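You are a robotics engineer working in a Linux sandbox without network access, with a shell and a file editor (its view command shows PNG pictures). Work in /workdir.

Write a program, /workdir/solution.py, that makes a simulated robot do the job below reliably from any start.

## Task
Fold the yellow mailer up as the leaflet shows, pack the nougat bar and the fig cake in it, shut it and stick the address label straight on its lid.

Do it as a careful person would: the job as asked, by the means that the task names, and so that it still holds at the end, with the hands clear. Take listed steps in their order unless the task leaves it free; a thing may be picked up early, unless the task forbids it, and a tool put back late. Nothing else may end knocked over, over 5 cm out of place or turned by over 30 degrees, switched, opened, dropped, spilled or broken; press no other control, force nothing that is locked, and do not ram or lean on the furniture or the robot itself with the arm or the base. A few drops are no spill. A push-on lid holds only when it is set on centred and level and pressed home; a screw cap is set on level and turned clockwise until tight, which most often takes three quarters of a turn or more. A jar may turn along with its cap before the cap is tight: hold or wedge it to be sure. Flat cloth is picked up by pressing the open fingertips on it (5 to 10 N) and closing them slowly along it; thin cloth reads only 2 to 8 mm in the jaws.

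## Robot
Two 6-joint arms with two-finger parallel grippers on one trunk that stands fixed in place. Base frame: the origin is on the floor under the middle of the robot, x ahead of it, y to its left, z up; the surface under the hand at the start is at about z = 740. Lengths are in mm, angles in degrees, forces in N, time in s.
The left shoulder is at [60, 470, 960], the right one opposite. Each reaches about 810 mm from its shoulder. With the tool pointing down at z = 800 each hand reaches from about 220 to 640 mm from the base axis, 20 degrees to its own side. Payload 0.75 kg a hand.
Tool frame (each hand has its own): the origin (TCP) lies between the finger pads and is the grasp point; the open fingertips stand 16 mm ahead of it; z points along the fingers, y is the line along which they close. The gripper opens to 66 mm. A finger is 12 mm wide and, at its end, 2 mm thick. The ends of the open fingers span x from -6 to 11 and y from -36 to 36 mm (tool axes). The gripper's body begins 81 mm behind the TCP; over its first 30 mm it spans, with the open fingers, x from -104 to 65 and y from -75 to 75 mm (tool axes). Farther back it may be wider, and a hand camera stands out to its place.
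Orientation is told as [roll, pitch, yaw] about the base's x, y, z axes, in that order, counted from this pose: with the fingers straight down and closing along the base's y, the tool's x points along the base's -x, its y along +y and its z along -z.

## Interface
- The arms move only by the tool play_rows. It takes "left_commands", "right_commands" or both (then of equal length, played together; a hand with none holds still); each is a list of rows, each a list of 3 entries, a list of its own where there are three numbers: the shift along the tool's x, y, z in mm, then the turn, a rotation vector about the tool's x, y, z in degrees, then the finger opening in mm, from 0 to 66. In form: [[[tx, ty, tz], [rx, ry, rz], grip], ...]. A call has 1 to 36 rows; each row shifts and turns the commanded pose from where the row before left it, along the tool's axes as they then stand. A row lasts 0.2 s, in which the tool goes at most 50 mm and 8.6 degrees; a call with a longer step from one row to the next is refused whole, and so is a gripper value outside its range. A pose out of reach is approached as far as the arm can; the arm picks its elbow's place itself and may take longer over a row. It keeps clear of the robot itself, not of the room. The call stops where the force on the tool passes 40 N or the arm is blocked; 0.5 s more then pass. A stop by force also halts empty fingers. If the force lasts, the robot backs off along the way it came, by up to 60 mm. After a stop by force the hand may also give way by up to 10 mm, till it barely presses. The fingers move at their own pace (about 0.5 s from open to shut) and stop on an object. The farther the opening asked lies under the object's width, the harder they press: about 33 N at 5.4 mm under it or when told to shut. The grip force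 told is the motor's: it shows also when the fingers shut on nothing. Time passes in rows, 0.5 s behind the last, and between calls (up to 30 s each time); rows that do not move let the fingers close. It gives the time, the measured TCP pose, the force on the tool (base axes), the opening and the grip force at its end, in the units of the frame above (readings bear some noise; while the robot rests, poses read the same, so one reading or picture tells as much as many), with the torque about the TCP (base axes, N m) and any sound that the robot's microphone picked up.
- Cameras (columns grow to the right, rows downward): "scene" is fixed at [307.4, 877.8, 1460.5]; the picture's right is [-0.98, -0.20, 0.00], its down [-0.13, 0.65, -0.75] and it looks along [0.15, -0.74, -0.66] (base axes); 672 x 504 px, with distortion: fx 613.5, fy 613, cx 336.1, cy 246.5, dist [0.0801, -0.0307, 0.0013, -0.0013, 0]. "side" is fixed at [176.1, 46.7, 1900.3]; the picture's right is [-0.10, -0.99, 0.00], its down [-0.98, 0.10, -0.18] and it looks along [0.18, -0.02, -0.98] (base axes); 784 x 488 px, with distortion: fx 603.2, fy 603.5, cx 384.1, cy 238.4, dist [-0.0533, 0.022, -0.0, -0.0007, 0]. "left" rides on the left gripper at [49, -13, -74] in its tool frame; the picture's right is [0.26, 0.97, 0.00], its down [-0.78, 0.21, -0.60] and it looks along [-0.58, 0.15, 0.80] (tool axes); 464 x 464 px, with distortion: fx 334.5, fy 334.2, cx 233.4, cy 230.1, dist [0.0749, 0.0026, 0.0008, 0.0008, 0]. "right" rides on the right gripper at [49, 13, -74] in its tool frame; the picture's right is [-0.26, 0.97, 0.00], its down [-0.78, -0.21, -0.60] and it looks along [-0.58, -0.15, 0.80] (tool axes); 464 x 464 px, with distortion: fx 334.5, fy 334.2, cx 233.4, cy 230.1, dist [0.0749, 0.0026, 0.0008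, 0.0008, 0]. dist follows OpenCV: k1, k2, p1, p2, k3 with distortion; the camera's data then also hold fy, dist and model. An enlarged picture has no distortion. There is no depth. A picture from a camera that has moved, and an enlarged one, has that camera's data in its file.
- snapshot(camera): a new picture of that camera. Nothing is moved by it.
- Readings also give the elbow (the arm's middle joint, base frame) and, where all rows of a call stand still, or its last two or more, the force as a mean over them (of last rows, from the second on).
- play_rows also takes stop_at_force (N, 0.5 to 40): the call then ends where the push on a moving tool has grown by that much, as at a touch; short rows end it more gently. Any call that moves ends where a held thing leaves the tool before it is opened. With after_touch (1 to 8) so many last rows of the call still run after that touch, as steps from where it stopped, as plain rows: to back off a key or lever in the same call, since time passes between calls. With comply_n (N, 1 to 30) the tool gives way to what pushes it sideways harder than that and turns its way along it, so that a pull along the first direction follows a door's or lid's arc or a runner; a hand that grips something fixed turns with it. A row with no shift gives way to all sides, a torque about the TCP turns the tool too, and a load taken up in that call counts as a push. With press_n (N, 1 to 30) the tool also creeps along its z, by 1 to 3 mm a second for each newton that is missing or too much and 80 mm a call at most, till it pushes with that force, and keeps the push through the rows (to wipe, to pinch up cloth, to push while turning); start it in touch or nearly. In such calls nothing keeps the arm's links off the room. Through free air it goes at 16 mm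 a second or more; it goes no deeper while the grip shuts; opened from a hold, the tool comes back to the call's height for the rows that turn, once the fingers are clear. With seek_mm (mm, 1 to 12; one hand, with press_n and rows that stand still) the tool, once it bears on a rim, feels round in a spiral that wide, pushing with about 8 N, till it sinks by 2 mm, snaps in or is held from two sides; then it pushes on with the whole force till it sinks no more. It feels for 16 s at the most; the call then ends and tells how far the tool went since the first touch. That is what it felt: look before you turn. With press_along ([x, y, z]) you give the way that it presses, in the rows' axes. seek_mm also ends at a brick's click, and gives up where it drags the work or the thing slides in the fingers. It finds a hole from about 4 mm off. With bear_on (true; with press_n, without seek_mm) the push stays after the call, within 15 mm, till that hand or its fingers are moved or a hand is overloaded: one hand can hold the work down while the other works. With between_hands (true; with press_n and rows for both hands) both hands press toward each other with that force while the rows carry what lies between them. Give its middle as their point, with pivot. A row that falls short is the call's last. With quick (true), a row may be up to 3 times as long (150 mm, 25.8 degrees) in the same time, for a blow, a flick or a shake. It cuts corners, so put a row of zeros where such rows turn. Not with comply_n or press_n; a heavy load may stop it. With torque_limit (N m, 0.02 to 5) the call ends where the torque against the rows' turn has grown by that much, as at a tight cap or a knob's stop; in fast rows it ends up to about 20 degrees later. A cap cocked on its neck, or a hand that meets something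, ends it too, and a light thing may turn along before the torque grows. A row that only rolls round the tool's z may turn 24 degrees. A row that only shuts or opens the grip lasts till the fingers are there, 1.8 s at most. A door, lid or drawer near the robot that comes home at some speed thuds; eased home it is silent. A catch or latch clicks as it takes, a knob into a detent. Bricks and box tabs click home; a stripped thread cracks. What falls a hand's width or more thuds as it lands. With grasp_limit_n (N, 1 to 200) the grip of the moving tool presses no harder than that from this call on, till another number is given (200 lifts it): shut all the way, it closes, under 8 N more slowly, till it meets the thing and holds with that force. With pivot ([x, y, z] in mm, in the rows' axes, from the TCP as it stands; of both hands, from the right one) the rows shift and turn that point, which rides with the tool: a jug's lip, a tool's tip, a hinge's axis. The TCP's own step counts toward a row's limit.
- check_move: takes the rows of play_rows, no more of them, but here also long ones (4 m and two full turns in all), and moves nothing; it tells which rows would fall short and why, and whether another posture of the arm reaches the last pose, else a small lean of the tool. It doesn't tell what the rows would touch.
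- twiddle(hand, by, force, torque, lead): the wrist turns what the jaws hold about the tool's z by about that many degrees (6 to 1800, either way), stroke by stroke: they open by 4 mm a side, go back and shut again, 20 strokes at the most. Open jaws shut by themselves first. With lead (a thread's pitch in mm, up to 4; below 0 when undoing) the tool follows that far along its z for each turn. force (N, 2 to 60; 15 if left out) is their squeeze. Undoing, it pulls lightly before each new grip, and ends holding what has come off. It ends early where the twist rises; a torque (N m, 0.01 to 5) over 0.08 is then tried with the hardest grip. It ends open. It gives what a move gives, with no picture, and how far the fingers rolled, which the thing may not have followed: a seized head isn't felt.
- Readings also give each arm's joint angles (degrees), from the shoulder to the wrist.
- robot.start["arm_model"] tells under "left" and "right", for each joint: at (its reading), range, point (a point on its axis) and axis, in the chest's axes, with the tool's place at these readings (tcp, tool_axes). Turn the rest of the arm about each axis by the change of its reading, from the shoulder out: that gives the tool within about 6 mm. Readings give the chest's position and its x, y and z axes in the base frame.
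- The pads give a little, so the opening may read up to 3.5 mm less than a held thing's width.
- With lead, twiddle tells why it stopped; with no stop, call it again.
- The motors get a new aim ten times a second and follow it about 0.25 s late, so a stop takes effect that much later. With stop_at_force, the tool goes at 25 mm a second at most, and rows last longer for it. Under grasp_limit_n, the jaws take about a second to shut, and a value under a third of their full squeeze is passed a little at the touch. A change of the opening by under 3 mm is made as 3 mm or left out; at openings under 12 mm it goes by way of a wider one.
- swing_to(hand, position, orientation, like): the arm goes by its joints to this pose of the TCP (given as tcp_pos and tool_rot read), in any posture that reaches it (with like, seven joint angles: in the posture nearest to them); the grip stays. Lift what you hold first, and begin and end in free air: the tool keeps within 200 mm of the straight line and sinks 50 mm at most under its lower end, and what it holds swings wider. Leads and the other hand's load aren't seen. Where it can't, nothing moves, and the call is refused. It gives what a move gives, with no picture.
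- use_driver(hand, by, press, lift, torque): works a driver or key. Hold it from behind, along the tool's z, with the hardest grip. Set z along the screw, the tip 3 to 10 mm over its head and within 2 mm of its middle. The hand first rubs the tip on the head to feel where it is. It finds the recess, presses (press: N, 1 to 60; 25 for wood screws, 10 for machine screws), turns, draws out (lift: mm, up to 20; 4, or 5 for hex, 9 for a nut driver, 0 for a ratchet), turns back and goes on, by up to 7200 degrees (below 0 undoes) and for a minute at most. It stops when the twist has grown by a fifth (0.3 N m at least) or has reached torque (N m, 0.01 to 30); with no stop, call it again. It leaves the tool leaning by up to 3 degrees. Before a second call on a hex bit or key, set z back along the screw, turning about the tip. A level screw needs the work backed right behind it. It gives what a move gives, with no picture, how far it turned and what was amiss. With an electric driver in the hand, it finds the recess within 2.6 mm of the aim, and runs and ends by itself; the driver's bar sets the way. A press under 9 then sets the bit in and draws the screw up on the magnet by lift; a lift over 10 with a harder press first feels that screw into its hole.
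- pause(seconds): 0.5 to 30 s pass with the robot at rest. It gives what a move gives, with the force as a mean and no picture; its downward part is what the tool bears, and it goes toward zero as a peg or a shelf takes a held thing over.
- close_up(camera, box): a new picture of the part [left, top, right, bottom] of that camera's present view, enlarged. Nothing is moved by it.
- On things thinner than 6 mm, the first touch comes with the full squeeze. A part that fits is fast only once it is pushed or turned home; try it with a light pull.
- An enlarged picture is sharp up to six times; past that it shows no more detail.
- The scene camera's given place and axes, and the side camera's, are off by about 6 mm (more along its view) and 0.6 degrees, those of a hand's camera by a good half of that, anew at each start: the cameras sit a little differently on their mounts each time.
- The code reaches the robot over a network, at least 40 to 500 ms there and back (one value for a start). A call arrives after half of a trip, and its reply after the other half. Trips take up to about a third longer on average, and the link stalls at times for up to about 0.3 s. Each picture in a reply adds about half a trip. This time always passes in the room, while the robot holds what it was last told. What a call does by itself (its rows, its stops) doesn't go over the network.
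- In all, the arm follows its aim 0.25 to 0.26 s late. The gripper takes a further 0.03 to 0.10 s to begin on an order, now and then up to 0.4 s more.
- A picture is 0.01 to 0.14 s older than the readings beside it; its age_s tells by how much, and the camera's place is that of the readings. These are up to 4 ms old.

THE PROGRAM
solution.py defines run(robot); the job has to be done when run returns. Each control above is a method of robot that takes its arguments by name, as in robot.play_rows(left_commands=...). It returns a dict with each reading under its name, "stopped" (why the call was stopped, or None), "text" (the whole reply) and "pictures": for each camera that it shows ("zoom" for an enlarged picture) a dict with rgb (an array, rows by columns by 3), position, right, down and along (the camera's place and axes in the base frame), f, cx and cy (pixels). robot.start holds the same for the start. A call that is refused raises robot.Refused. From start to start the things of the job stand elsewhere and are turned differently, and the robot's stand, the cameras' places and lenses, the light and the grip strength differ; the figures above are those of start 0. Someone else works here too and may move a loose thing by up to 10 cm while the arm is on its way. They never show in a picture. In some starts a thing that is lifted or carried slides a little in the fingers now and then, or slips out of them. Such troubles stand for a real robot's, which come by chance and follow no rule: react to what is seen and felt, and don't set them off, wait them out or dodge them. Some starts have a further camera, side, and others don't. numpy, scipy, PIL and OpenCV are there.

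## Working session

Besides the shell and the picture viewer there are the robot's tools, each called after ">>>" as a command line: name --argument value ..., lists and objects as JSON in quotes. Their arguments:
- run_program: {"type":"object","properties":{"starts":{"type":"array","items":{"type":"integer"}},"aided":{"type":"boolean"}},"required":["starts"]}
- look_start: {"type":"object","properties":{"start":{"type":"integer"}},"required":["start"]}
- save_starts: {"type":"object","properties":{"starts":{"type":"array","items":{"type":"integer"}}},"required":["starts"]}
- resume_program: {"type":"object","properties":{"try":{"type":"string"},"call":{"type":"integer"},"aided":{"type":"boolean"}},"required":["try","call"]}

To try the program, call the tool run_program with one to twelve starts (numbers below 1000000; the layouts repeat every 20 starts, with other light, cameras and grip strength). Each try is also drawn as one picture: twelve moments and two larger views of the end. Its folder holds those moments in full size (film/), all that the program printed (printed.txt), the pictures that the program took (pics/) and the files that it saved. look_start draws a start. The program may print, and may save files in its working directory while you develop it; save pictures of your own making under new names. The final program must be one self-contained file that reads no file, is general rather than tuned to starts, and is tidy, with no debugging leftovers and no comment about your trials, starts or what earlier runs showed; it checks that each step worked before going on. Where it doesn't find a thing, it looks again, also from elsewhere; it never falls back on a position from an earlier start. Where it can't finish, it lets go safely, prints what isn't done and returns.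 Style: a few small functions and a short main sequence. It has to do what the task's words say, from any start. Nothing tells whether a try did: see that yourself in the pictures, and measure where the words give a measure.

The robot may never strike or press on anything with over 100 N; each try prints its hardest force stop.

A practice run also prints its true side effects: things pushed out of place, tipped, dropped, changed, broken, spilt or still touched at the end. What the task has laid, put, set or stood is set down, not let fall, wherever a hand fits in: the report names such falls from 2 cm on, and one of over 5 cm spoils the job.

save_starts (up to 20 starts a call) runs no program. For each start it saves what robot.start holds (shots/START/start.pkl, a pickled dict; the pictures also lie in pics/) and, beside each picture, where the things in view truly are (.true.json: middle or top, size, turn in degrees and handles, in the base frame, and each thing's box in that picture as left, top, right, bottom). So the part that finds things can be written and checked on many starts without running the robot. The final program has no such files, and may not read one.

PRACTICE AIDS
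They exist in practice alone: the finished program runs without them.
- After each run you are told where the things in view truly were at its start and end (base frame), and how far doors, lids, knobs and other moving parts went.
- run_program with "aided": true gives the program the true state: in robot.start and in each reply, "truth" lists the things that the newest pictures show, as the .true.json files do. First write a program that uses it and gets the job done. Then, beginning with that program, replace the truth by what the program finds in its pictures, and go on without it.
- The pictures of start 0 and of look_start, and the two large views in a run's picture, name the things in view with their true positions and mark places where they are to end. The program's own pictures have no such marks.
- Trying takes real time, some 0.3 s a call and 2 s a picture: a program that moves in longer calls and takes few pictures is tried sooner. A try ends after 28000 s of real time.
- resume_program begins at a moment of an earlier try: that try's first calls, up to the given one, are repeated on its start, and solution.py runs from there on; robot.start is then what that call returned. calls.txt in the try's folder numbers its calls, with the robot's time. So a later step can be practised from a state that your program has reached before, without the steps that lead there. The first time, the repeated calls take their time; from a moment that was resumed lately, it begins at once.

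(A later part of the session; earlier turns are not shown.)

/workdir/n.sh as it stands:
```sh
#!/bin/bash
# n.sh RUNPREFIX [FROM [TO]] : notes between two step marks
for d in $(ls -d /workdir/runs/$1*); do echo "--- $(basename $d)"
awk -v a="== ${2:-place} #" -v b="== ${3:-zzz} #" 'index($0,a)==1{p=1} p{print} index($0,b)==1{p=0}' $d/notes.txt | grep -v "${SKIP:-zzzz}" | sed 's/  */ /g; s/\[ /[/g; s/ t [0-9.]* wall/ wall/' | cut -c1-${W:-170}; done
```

```bash
cd /workdir && sed -n 574,592p runs/035*/solution.py | cut -c1-260; sed -n 15,34p runs/035*/notes.txt | cut -c1-200; grep -h "front wall turns" runs/035*/printed.txt | head -2
```

```text
def finger(p,R,w,way):
    """tool pose with the tip of the finger that lies toward way at p"""
    return tip(p,R,w/2*np.sign(R[:,1]@way))
def press_front(a,v,g):
    h=v.near; g.update(a); H=v.crease('front',25); R=lean(20,90,90)
    def at(th):
        v['front']=th; return {h:v.put(tip(xf(H,polar(46,th,np.interp(th,[70,120,170],[9,6,3]))),R),0)}
    M,w,_=at(55)[h]
    a.go(joint=True,step=40,**{h:(shift(0,0,60)@M,w)}); a.go(step=15,**{h:M}); tr(a,'behind')
    a.follow(v.box,at,span(55,182,8),wait=1); tr(a,'flat')
    a.follow(v.box,at,span(182,70,6)); v['front']=90; a.go(**{h:shift(0,0,60)@a.aim(h)}); tr(a,'front free')
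def fold_ear(a,v,g,n):
    h=v.near; e=1 if n=='bear' else -1; g.update(a); t=np.radians(v['back' if e>0 else 'front']); F=np.diag([1,e,1])
    def at(th):
        v[n]=np.clip(th,0,178); wall=np.pi/2+(t-np.pi/2)*np.interp(th,[0,60,120,170],[1,.5,.5,1.3])
        R=Rz(e*np.interp(th,[0,90,160],[5,-6,-18]))@Ry(60)@frame(-EZ,x=EX); z=np.interp(th,[0,90],[19,23])
        p=[95,59-THICK/2+z*np.cos(wall),z]+Rz(-th)@[np.interp(th,[0,90,160],[42,40,36]),np.interp(th,[0,30,60,90,120,160],[10,6,5,5,5,4]),0]
        return {h:v.put(tip(F@p,R),0)}
    M,w,_=at(-18)[h]
 l # 16 aim [ 280.  -102.3  947.6] err [ 0.1  0.7 -7.1] rot [ 0.9 -0.4 -0.2] F [ 0.3 -1.1 -5.6] w 66.0
   [ 70.1  47.4  37.4  -7.5  82.  116.6] 146 156 [11.4  7.2  1.2  0.3 -0.3  0.2] [0.2 0.4 0.2 0.1 0.  0. ]
 l # 18 aim [371.6 -52.7 906.6] err [ 0.9  1.2 -5.5] rot [0.4 0.3 0.1] F [  9.1 -14.1  -1.4] w 66.0
   [ 59.5  34.4  72.9  -5.6  44.2 156.7] 56 60 [ 7.2  6.5 -1.5  1.  -0.4  0.5] [0.8 1.2 0.5 0.3 0.2 0.1]
 r # 21 aim [ 334.8 -190.   970. ] err [-0.3  0.9  0.2] rot [ 0.3 -0.  -0.3] F [-3.9 -5.3 -1.1] w 66.0
   [ 45.5   8.3  96.8   0.   74.8 -42.5] 199 207 [ 0.  -6.6 -3.3  0.4 -2.5  1.6] [0.3 0.2 0.3 0.  0.1 0. ]
 r # 23 aim [ 489.8 -140.   933. ] err [ 1.1  0.4 -1.4] rot [ 0.5  0.  -0.2] F [-12.3  -7.7  -1.4] w 66.0
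   [  36.2   33.    66.5    3.9   71.3 -122.8] 151 159 [ 4.  -4.8 -1.7 -0.5 -2.1  1.6] [0.2 0.2 0.2 0.1 0.  0. ]
 r # 25 aim [ 456.4 -133.4  902.1] err [0.2 1.6 0.8] rot [0.3 0.1 0.1] F [10.   6.8 -1.9] w 66.0
   [  34.9   20.   100.8   28.5   30.7 -167.2] 149 150 [ 0.3 -1.4  0.1 -0.   0.1 -0.2] [0.3 0.2 0.2 0.  0.1 0. ]
 r # 27 aim [ 520.  -134.6  834.2] err [-1.1  1.1 -1.5] rot [ 0.3  0.5 -0.2] F [-14.7  -6.6   1.7] w 66.0
   [  24.1   50.    61.1   39.2   70.7 -166.7] 140 142 [-0.6 -2.1 -0.3 -0.1 -0.1 -0.5] [0.4 0.1 0.3 0.  0.  0. ]
 r # 29 aim [302.2 -51.9 930.8] err [ 1.3  2.  -1.5] rot [-0.3 -0.5 -0. ] F [ 2.7  1.7 -5.5] w 66.0
   [ 59.   40.2  54.6   2.3 101.8  11.8] 149 165 [-0.6  1.2  0.9 -0.3  0.3 -0.1] [0.2 0.4 0.2 0.1 0.  0. ]
 r # 31 aim [280.  101.9 859. ] err [ 1.3  2.9 -1.8] rot [-0.2 -0.4  0.2] F [ -2.5 -18.8   2.3] w 66.0
   [ 80.   55.6  47.1 -39.1  73.7 158.7] 145 149 [-1.4 -0.6 -1.4 -0.1  0.5  0.2] [0.5 0.4 0.4 0.1 0.  0.1]
 r # 33 aim [280.   61.9 947.6] err [ 0.   1.6 -2.7] rot [-0.  -0.3  0.2] F [ 6.6 18.6  1.9] w 66.0
   [ 67.7  37.1  56.9  -0.7  72.9 110.9] 148 160 [-1.4 -1.4  1.2  0.4  0.5  0.1] [0.2 0.4 0.3 0.1 0.  0. ]
 r # 35 aim [371.6  12.3 906.6] err [ 0.6  0.2 -1.2] rot [ 0.2  0.2 -0.1] F [ 7.4 12.9 -2.2] w 66.0
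   [ 56.2  29.3  82.4   3.1  40.  148.2] 90 94 [-0.2 -0.8  0.4  0.2  0.4 -0. ] [0.2 0.4 0.1 0.1 0.1 0. ]
```

```bash
cd /workdir && grep -h -A6 "^behind" runs/035*/notes.txt | head -12 | cut -c1-220; grep -h "^flat\|^front free" runs/03[56]*/notes.txt | cut -c1-200; for s in 124 127 130 132; do SKIP="rock\|spot" ./n.sh 078_start$s "tuck" zzz | awk '{print} /TROUBLE/{exit}' | sed 's/#[0-9]* //; s/front=9[0-9] //; s/back=9[0-9] //' | grep -v "lid [0-4][0-9]* " ; done
```

```text
behind # 92 t 202.9 ([447.0, 34.0, 742.0], -90.0, 0) front=73 back=89 outerR=1 fearR=-1 wingR=1 fearL=-1 
    l # 92 aim [349.4  56.7 786.7] err [ 1.3  1.5 -1.8] rot [ 0.4 -0.5  0.1] F [ 0.7 -2.   3.9] w 0.0
flat # 93 t 207.2 ([459.0, 33.0, 741.0], -94.0, 0) front=145 back=90 fearR=-14 wingR=1 fearL=-14 
    l # 93 aim [429.3  56.7 755.6] err [ -1.4 -17.9  24.1] rot [-2.  -1.6 -1.2] F [-15.3   5.8  24.1] w 0.0
front free # 95 t 213.0 ([455.0, 31.0, 742.0], -92.0, 0) front=80 back=89 fearR=-6 wingR=1 fearL=-6 
    l # 95 aim [359.   56.7 854.3] err [ 0.7  0.5 -2.9] rot [ 0.4 -0.2 -0.1] F [ 0.5 -0.3 -6. ] w 0.0
front # 96 t 213.0 ([455.0, 31.0, 742.0], -92.0, 0) front=80 back=89 fearR=-6 wingR=1 fearL=-6 
--
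behind # 98 t 219.5 ([455.0, 31.0, 742.0], -91.0, 0) back=89 wingR=1 fearL=-2 
    l # 98 aim [379.1 172.9 768.4] err [ 2.4 -1.8  0.3] rot [ 0.1 -0.2 -0. ] F [-6.4  3.6  5.7] w 0.0
50 # 99 t 222.1 ([455.0, 31.0, 742.0], -91.0, 0) back=89 wingR=1 fearL=53 
    l # 99 aim [430.6 165.4 770.6] err [ 1.2 -1.7 -1.4] rot [-0.2  0.2 -0.2] F [-8.6  2.8  4.4] w 0.0
flat # 93 t 207.2 ([459.0, 33.0, 741.0], -94.0, 0) front=145 back=90 fearR=-14 wingR=1 fearL=-14 
front free # 95 t 213.0 ([455.0, 31.0, 742.0], -92.0, 0) front=80 back=89 fearR=-6 wingR=1 fearL=-6 
--- 078_start124
== tuck wall 2083 pic 195 rows 1824 cpu 62
 . pinched tuck front=89 lid=-2 wiL=94 wiR=92 L e[1 0 -1] w1.9 g33 R e[-12 -15 -40] w46.2 g0 
 . creased front=89 lid=16 tuck=82 wiL=94 wiR=92 L e[-1 1 -1] w1.9 g33 R e[-12 -15 -40] w46.2 g0 
look tuck scleri 0.81 [437 90 0 -89] e[-1 2 0] tuck=42 wiL=96 wiR=91
== shut wall 2128 pic 198 rows 1864 cpu 63
 . lid 5 49 front=89 lid=9 tuck=43 wiL=94 wiR=92 L e[0 2 -1] w44.6 g0 R e[-12 -15 -40] w46.2 g0 
 . lid 8 56 front=89 lid=12 tuck=51 wiL=94 wiR=92 L e[2 2 0] w44.6 g0 R e[-12 -15 -40] w46.2 g0 
 . lid 50 107 front=89 lid=63 tuck=58 wiL=94 wiR=92 L e[2 2 0] w45.0 g1 R e[-12 -15 -40] w46.2 g0 
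 . lid 55 110 front=89 lid=66 tuck=58 wiL=94 wiR=92 L e[2 1 1] w45.0 g1 R e[-12 -15 -40] w46.2 g0 
 . lid 59 110 front=89 lid=71 tuck=54 wiL=94 wiR=92 L e[1 0 1] w48.0 g0 R e[-12 -15 -40] w46.2 g0 
 . lid 64 110 front=89 lid=74 tuck=54 wiL=94 wiR=92 L e[1 0 1] w48.0 g0 R e[-12 -15 -40] w46.2 g0 
 . lid 68 108 front=89 lid=76 tuck=53 wiL=94 wiR=92 L e[2 0 2] w48.0 g0 R e[-12 -15 -40] w46.2 g0 
 . lid 72 106 front=89 lid=78 tuck=52 wiL=94 wiR=92 L e[1 -1 4] w48.0 g0 R e[-12 -15 -40] w46.2 g0 
look opened scleri 0.67 [460 91 0 -91] e[-2 3 0] front=89 lid=78 tuck=105(42)? wiL=96? wiR=91?
 . shut lid=88 tuck=38 wiL=94 wiR=92 L e[2 0 8] w66.0 g1 
look shut scleri 0.95 [468 90 0 -92] e[-1 3 0] lid=53 tuck=42 wiL=96 wiR=92?
TROUBLE the lid does not stay shut lid=53 tuck=41 wiL=94
--- 078_start127
== tuck wall 2300 pic 307 rows 1907 cpu 84
 . pinched tuck front=89 lid=-2 wiL=92 wiR=93 L e[2 1 -2] w1.8 g32 R e[-13 -13 -43] w46.2 g0 
 . creased front=89 lid=9 tuck=88 wiL=92 wiR=93 L e[3 2 6] w1.8 g32 R e[-13 -13 -43] w46.2 g0 
look tuck scsileri 0.91 [435 94 0 -89] e[-1 0 0] front=89 tuck=44 wiL=91 wiR=93
== shut wall 2348 pic 312 rows 1949 cpu 85
 . lid 8 61 front=89 lid=9 tuck=60 wiL=92 wiR=93 L e[3 2 2] w44.6 g0 R e[-13 -13 -43] w46.2 g0 
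 . lid 50 107 front=89 lid=62 tuck=64 wiL=92 wiR=93 L e[1 1 -1] w45.1 g1 R e[-13 -13 -43] w46.2 g0 
 . lid 55 110 front=89 lid=65 tuck=63 wiL=92 wiR=93 L e[1 1 1] w48.1 g1 R e[-13 -13 -43] w46.2 g0 
 . lid 59 110 front=89 lid=68 tuck=63 wiL=92 wiR=93 L e[1 1 0] w48.1 g0 R e[-13 -13 -43] w46.2 g0 
 . lid 64 110 front=89 lid=72 tuck=60 wiL=92 wiR=93 L e[0 1 1] w48.1 g0 R e[-13 -13 -43] w46.2 g0 
 . lid 68 108 front=89 lid=74 tuck=60 wiL=92 wiR=93 L e[1 1 4] w48.1 g0 R e[-13 -13 -43] w46.2 g0 
 . lid 72 106 front=89 lid=77 tuck=58 wiL=92 wiR=93 L e[1 1 3] w51.1 g0 R e[-13 -13 -43] w46.2 g0 
look opened scsileri 0.74 [453 94 0 -89] e[-3 0 0] front=89 lid=75 tuck=107(46) wiL=91? wiR=94?
 . shut lid=87 tuck=44 wiL=92 wiR=93 L e[4 4 5] w66.0 g0 
look shut scsileri 0.91 [459 94 0 -89] e[-1 -1 0] lid=51 tuck=46 wiL=92 wiR=94
TROUBLE the lid does not stay shut lid=52 tuck=46 wiL=92
--- 078_start130
== tuck wall 2174 pic 262 rows 1842 cpu 68
 . pinched tuck front=89 wiL=92 wiR=94 L e[0 0 1] w1.9 g22 R e[-13 -10 -34] w46.6 g0 
 . creased front=89 lid=10 tuck=90 wiL=92 wiR=94 L e[1 -2 -3] w2.2 g22 R e[-13 -10 -34] w46.6 g0 
look tuck scsileri 0.90 [421 88 0 -91] e[-5 -1 0] front=89 tuck=46 wiL=93 wiR=94
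== shut wall 2242 pic 267 rows 1904 cpu 69
 . lid 8 61 front=89 lid=14 tuck=53 wiL=92 wiR=94 L e[1 0 -1] w44.8 g0 R e[-13 -11 -35] w46.6 g0 
 . lid 50 107 front=89 lid=61 tuck=65 wiL=92 wiR=94 L e[1 2 0] w45.1 g0 R e[-13 -11 -36] w46.6 g0 
 . lid 55 110 front=89 lid=65 tuck=65 wiL=92 wiR=94 L e[1 1 1] w45.1 g0 R e[-13 -11 -36] w46.6 g0 
 . lid 59 110 front=89 lid=69 tuck=62 wiL=92 wiR=94 L e[1 1 0] w48.5 g0 R e[-13 -11 -36] w46.6 g0 
 . lid 64 110 front=89 lid=73 tuck=61 wiL=92 wiR=94 L e[1 1 0] w48.5 g0 R e[-13 -11 -36] w46.6 g0 
 . lid 68 108 front=89 lid=75 tuck=59 wiL=92 wiR=94 L e[1 0 2] w48.1 g0 R e[-13 -11 -36] w46.6 g0 
 . lid 72 106 front=89 lid=77 tuck=57 wiL=92 wiR=94 L e[0 0 4] w48.1 g0 R e[-13 -11 -36] w46.6 g0 
look opened scsileri 0.75 [436 90 0 -90] e[-5 -1 0] front=89 lid=77 tuck=104(45)? wiL=93? wiR=94?
 . shut lid=87 tuck=42 wiL=92 wiR=94 L e[4 -1 5] w65.9 g0 
look shut scsileri 0.95 [440 90 0 -90] e[-5 -2 0] lid=52 tuck=45 wiL=93 wiR=94?
TROUBLE the lid does not stay shut lid=53 tuck=45 wiL=92 wiR=94
--- 078_start132
== tuck wall 2140 pic 171 rows 1897 cpu 68
 . pinched tuck front=89 wiL=93 wiR=94 L e[-1 -1 0] w1.9 g34 R e[-15 -13 -42] w46.4 g0 
 . creased front=89 lid=16 tuck=80 wiL=93 wiR=94 L e[3 -1 4] w1.9 g33 R e[-15 -13 -42] w46.4 g0 
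look tuck scleri 0.88 [453 84 0 -90] e[2 1 0] front=89 tuck=40 wiL=95 wiR=93
== shut wall 2188 pic 174 rows 1942 cpu 70
 route left 21 margin -1 [0. 59.]
 . lid 8 55 front=89 lid=11 tuck=47 wiL=93 wiR=94 L e[2 2 3] w44.5 g0 R e[-15 -13 -42] w46.4 g0 
 . lid 50 107 front=89 lid=64 tuck=59 wiL=93 wiR=94 L e[1 2 -1] w44.8 g0 R e[-15 -13 -42] w46.4 g0 
 . lid 55 110 front=89 lid=67 tuck=58 wiL=93 wiR=94 L e[1 2 0] w44.8 g0 R e[-15 -13 -42] w46.4 g0 
 . lid 59 110 front=89 lid=71 tuck=55 wiL=93 wiR=94 L e[1 2 1] w48.0 g0 R e[-15 -13 -42] w46.4 g0 
 . lid 64 110 front=89 lid=74 tuck=54 wiL=93 wiR=94 L e[2 2 1] w48.0 g0 R e[-15 -13 -42] w46.4 g0 
 . lid 68 108 front=89 lid=77 tuck=52 wiL=93 wiR=94 L e[2 1 3] w48.0 g0 R e[-15 -13 -42] w46.4 g0 
 . lid 72 106 front=89 lid=78 tuck=51 wiL=93 wiR=94 L e[1 0 5] w48.0 g1 R e[-15 -13 -42] w46.4 g0 
look opened scleri 0.68 [477 83 0 -91] e[1 1 0] front=89 lid=77 tuck=103(42)? wiL=95? wiR=93?
 . shut lid=87 tuck=43 wiL=93 wiR=94 L e[7 3 8] w65.9 g0 
look shut scleri 0.94 [486 82 0 -92] e[1 1 0] lid=52 tuck=43 wiL=94 wiR=93?
TROUBLE the lid does not stay shut tuck=42 wiL=93
```

```bash
cd /workdir && for s in 120 124 127 130 132; do SKIP="rock\|spot\| wing [0-9]\|around\|let go\|above" ./n.sh 078_start$s "firm" tuck | sed 's/#[0-9]* //; s/front=[89][0-9] //; s/back=9[0-9] //; s/wi[LR]=[0-9?]*//g; s/{.*//' | grep -v "^==\|^ *$\|look wing\|look slid"; done
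```

```text
--- 078_start120
 . wing flat  L e[4 1 -3] w5.2 g20 R e[-1 1 -3] w8.4 g20 
look pin scsileri 0.88 [396 90 0 -91] e[0 2 0]  
 . pinned   L e[-1 0 1] w35.0 g0 R e[1 0 0] w45.5 g0 
 . gripped  L e[2 0 3] w49.0 g4 R e[1 0 0] w45.5 g0 
look packing scsileri 0.75 [396 91 0 -91] e[0 2 0]  
 . low  L e[-1 0 -2] w49.3 g5 R e[1 0 0] w45.5 g0 
look packed scsileri 0.87 [396 90 0 -91] e[-1 1 0]  
 . gripped  L e[-1 1 0] w44.4 g4 R e[1 0 0] w45.5 g0 
look packing scsiri 0.78 [396 91 0 -91] e[-1 2 0]  
 . low back=88  L e[1 1 -3] w44.4 g4 R e[1 0 0] w45.5 g0 
look packed scsileri 0.86 [396 91 0 -91] e[-1 2 0]  
--- 078_start124
 . wing flat  L e[2 1 0] w5.6 g33 R e[0 0 2] w8.4 g33 
look pin scleri 0.89 [397 91 0 -89] e[0 2 0]  
 . pinned   L e[-3 2 4] w33.8 g0 R e[-9 -12 -31] w46.2 g0 
 . gripped back=89  L e[0 1 -1] w48.7 g6 R e[-11 -14 -36] w46.2 g0 
look packing scleri 0.73 [397 91 0 -89] e[0 2 0]  
 . low back=89 L e[2 0 0] w49.3 g5 R e[-12 -14 -37] w46.2 g0 
look packed scleri 0.93 [399 92 0 -89] e[-1 3 0]  
 . gripped back=89  L e[-1 2 -2] w44.3 g5 R e[-12 -15 -40] w46.2 g0 
look packing scri 0.79 [400 88 0 -90] e[0 3 1]  
 . low back=89 L e[0 0 -1] w44.3 g5 R e[-12 -15 -40] w46.2 g0 
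look packed scleri 0.92 [402 89 0 -91] e[0 3 0]  
--- 078_start127
 . wing flat  L e[4 0 0] w5.3 g32 R e[-1 -1 -4] w8.3 g32 
look pin scsileri 0.90 [394 92 0 -89] e[-1 0 0]  
 . pinned   L e[-4 -4 13] w34.5 g0 R e[0 0 0] w46.2 g0 
 . gripped  L e[5 -4 8] w49.2 g4 R e[-1 0 0] w46.2 g0 
TROUBLE the fig cake is not in the fingers 
look again scsileri 0.92 [395 91 0 -90] e[-1 -1 -1]  
look pin scsileri 0.91 [395 92 0 -90] e[-1 0 -1]  
 . pinned  R e[-12 -11 -42] w46.2 g0 
 . gripped  L e[3 -1 0] w49.2 g4 R e[-13 -12 -42] w46.2 g0 
look packing scsileri 0.75 [395 93 0 -90] e[-1 0 0]  
 . low L e[0 1 -3] w49.2 g4 R e[-13 -12 -43] w46.2 g0 
look packed scsileri 0.92 [397 93 0 -90] e[-1 0 0]  
 . gripped  L e[-3 2 -2] w44.4 g5 R e[-13 -12 -43] w46.2 g0 
look packing scsiri 0.75 [397 92 0 -90] e[-1 -1 0]  
 . low back=88 L e[0 1 -3] w44.4 g5 R e[-13 -13 -43] w46.2 g0 
look packed scsileri 0.91 [401 93 0 -90] e[-1 0 0]  
--- 078_start130
 . wing flat  L e[5 0 -1] w5.5 g22 R e[-1 -3 0] w8.5 g22 
look pin scsileri 0.92 [396 88 0 -91] e[-4 -1 0]  
 . pinned   L e[-1 -1 1] w34.8 g0 R e[0 -1 -1] w46.6 g0 
 . gripped  L e[-1 -1 -2] w49.2 g5 R e[-1 -2 -1] w46.6 g0 
look packing scsileri 0.74 [396 88 0 -91] e[-5 -2 0]  
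 . low  L e[-1 5 -5] w49.2 g5 R e[-2 -2 -1] w46.6 g0 
look packed scsileri 0.89 [396 88 0 -91] e[-5 -2 0]  
 . gripped  L e[0 0 0] w44.4 g4 R e[-2 -2 -1] w46.6 g0 
look packing scsiri 0.80 [396 88 0 -91] e[-5 -2 0]  
 . low back=88  L e[0 0 -2] w46.2 g5 R e[-2 -2 -1] w46.6 g0 
look packed scsileri 0.91 [397 89 0 -90] e[-5 -1 0]  
--- 078_start132
 . wing flat  L e[3 0 -2] w5.8 g33 R e[1 1 -1] w8.3 g33 
look pin scleri 0.84 [396 91 0 -90] e[2 1 0]  
 . pinned   L e[-3 1 3] w33.3 g0 R e[1 0 0] w46.4 g0 
 . gripped back=89  L e[-1 -1 -1] w49.6 g3 R e[1 0 0] w46.4 g0 
TROUBLE the fig cake is not in the fingers back=89 
look again scleri 0.93 [396 92 0 -90] e[1 1 0]  
look pin scleri 0.92 [396 92 0 -90] e[1 1 0]  
 . pinned back=89  R e[-14 -12 -41] w46.4 g0 
 . gripped back=89  L e[1 0 0] w49.3 g4 R e[-15 -12 -42] w46.4 g0 
look packing scleri 0.68 [396 93 0 -90] e[2 1 1]  
 . low back=89 L e[1 0 -1] w49.3 g4 R e[-15 -13 -42] w46.4 g0 
look packed scleri 0.92 [400 93 0 -91] e[2 1 0]  
 . gripped back=89  L e[-1 -2 1] w44.2 g6 R e[-15 -13 -42] w46.4 g0 
look packing scri 0.83 [402 84 0 -93] e[2 1 0]  
 . low back=88 L e[2 0 -1] w44.5 g4 R e[-15 -13 -42] w46.4 g0 
look packed scleri 0.93 [409 85 0 -93] e[2 2 0]  
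```

```bash
cd /workdir && for s in 127 130; do ./n.sh 078_start$s "shut" zzz | awk '/TROUBLE/{p++} p>=1&&p<3{print}' | grep "pin\|lid 8 \|lid 18\|lid 3[0-9] \|lid 42\|lid 55\|lid 72\|TROUB\|again"| sed 's/#[0-9]* //; s/front=[89][0-9] //; s/back=9[0-9] //; s/wi[LR]=[0-9?]*//g' ; done;  SKIP="rock\|spot" ./n.sh 078_start120 "tuck" label | sed 's/#[0-9]* //; s/front=[89][0-9] //; s/back=9[0-9] //; s/wi[LR]=[0-9?]*//g'; for s in 127 132; do ./n.sh 078_start$s cake nougat | awk '{print} /TROUBLE/{getline; getline; getline; print; getline; print; exit}' |sed 's/front=[89][0-9] //; s/back=9[0-9] //; s/wi[LR]=[0-9?]*//g; s/R e.*//'; done
```

```text
TROUBLE the lid does not stay shut lid=52 tuck=46 
look again scsileri 0.89 [458 94 0 -89] e[-2 -1 0] lid=51 tuck=46  
look pin scsileri 0.87 [459 94 0 -89] e[-1 -1 0] lid=51 tuck=47  
 . pinned lid=52 tuck=46   R e[-7 -9 -34] w46.2 g0 
 . lid 55 110 lid=72 tuck=49   L e[2 2 0] w46.7 g0 R e[-8 -11 -39] w46.2 g0 
 . lid 72 106 lid=81 tuck=49   L e[0 -1 5] w49.9 g0 R e[-8 -11 -40] w46.2 g0 
TROUBLE the lid does not stay shut lid=54 tuck=43 
look again scsileri 0.90 [474 95 0 -91] e[-1 -1 -1] lid=53 tuck=43 (92) 
look pin scsileri 0.88 [474 96 0 -91] e[-1 0 -1] lid=53 tuck=44 (92) 
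 . pinned lid=54 tuck=43   R e[5 1 0] w46.2 g0 
 . lid 55 110 lid=77 tuck=47   L e[1 1 0] w47.4 g0 R e[5 1 0] w46.2 g0 
 . lid 72 106 lid=87 tuck=42   L e[2 -1 6] w50.1 g0 R e[5 1 0] w46.2 g0 
TROUBLE the lid does not stay shut lid=53 tuck=45  
look again scsileri 0.95 [440 91 0 -90] e[-5 -1 0] lid=52 tuck=45  
look pin scsileri 0.92 [440 90 0 -91] e[-5 -2 -1] lid=52 tuck=45  
 . pinned lid=53 tuck=45   R e[2 0 -1] w46.6 g0 
 . lid 55 110 lid=77 tuck=46   L e[-1 3 -1] w47.4 g1 R e[1 -1 -1] w46.6 g0 
 . lid 72 106 lid=88 tuck=41   L e[1 -1 5] w50.7 g1 R e[1 -1 -1] w46.6 g0 
TROUBLE the lid does not stay shut lid=54 tuck=46  
look again scsileri 0.95 [439 93 0 -90] e[-5 -1 0] lid=53 tuck=46  
look pin scsileri 0.91 [439 93 0 -90] e[-5 -1 0] lid=53 tuck=45  
 . pinned lid=54 tuck=46   R e[1 -1 -1] w46.6 g0 
 . lid 55 110 lid=77 tuck=46   L e[1 2 -1] w47.0 g1 R e[2 -1 -1] w46.6 g0 
 . lid 72 106 lid=88 tuck=42   L e[3 -1 6] w50.3 g0 R e[2 -2 -1] w46.6 g0 
--- 078_start120
== tuck wall 2036 pic 179 rows 1781 cpu 71
 . pinched tuck back=89   L e[1 1 0] w2.1 g20 R e[1 0 0] w45.5 g0 
 . creased lid=7 tuck=91   L e[0 0 3] w3.1 g20 R e[1 0 -1] w45.8 g0 
look tuck scsileri 0.78 [401 91 0 -93] e[0 2 0] tuck=46  
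== shut wall 2099 pic 184 rows 1838 cpu 72
 . lid 0 46 lid=3 tuck=48   L e[2 -2 -5] w45.1 g0 R e[0 0 -1] w45.8 g1 
 . lid 4 54 lid=8 tuck=48   L e[1 -1 -1] w44.8 g0 R e[0 0 -1] w45.8 g0 
 . lid 8 62 lid=12 tuck=54   L e[2 1 1] w44.8 g0 R e[0 0 -1] w45.8 g1 
 . lid 13 70 lid=17 tuck=64   L e[2 1 1] w44.8 g0 R e[0 0 -1] w45.8 g0 
 . lid 18 78 lid=22 tuck=73   L e[1 1 0] w45.1 g0 R e[0 0 -1] w45.8 g1 
 . lid 22 83 lid=27 tuck=76   L e[1 1 2] w45.1 g0 R e[0 0 -1] w45.8 g0 
 . lid 27 88 lid=33 tuck=82   L e[-1 1 0] w45.5 g1 R e[0 0 -1] w45.8 g0 
 . lid 32 93 lid=37 tuck=86   L e[0 1 2] w45.8 g2 R e[0 0 -1] w45.8 g0 
 . lid 37 98 lid=40 tuck=89   L e[1 1 6] w45.8 g2 R e[0 0 -1] w45.8 g1 
 . lid 42 103 lid=53 tuck=102   L e[-1 1 -8] w46.2 g2 R e[0 0 -1] w45.8 g0 
 . lid 46 105 lid=55 tuck=102   L e[-1 0 -3] w45.8 g2 R e[0 0 -1] w45.8 g0 
 . lid 50 107 lid=58 tuck=105   L e[0 -1 0] w46.2 g2 R e[0 0 -1] w45.8 g0 
 . lid 55 110 lid=62 tuck=106   L e[0 -1 0] w46.2 g2 R e[0 0 -1] w45.8 g0 
 . lid 59 110 lid=66 tuck=106   L e[0 0 1] w45.8 g1 R e[0 0 -1] w45.8 g1 
 . lid 64 110 lid=69 tuck=106   L e[0 0 2] w45.8 g2 R e[0 0 -1] w45.8 g0 
 . lid 68 108 lid=72 tuck=104   L e[2 0 4] w49.7 g2 R e[0 0 -1] w45.8 g0 
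 . lid 72 106 lid=78 tuck=98   L e[0 -1 -2] w49.7 g2 R e[0 0 -1] w45.8 g0 
look opened scsileri 0.91 [401 91 0 -94] e[-1 2 0] lid=77 tuck=106(99)  
 . shut lid=92 tuck=88   L e[3 2 -1] w66.1 g1 
look shut scsileri 0.86 [400 91 0 -93] e[-1 2 0] lid=84(91) tuck=86  
== label wall 2195 pic 190 rows 1924 cpu 77
--- 078_start127
== cake #391 wall 1980 pic 263 rows 1648 cpu 66
spot fig cake #393 scsi 1.00 [308 385 758 -15] e[0 -1 0 0]
spot fig cake #395 le 1.00 [308 384 758 -15] e[0 -2 0 0]
spot fig cake #399 le 0.86 [307 385 758 -16] e[-1 -1 0 -1]
 . around #406  L e[2 0 6] w66.0 g0 
 . gripped #407  L e[5 -4 8] w49.2 g4 
TROUBLE the fig cake is not in the fingers #409 
 . pinned #431  
spot fig cake #433 scsi 1.00 [308 382 758 -17] e[0 -1 0 -1]
--- 078_start132
== cake #378 wall 1843 pic 146 rows 1640 cpu 54
spot fig cake #379 sc 1.00 [288 419 758 -59] e[1 -1 0 0]
spot fig cake #381 le 1.00 [288 421 758 -59] e[1 1 0 0]
spot fig cake #385 le 0.95 [287 422 758 -59] e[0 2 0 0]
 . around #389 back=89  L e[1 -1 0] w65.9 g0 
 . gripped #390 back=89  L e[-1 -1 -1] w49.6 g3 
TROUBLE the fig cake is not in the fingers #392 back=89 
 . pinned #412 back=89  
spot fig cake #413 sc 1.00 [287 419 758 -60] e[2 -1 0 0]
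```

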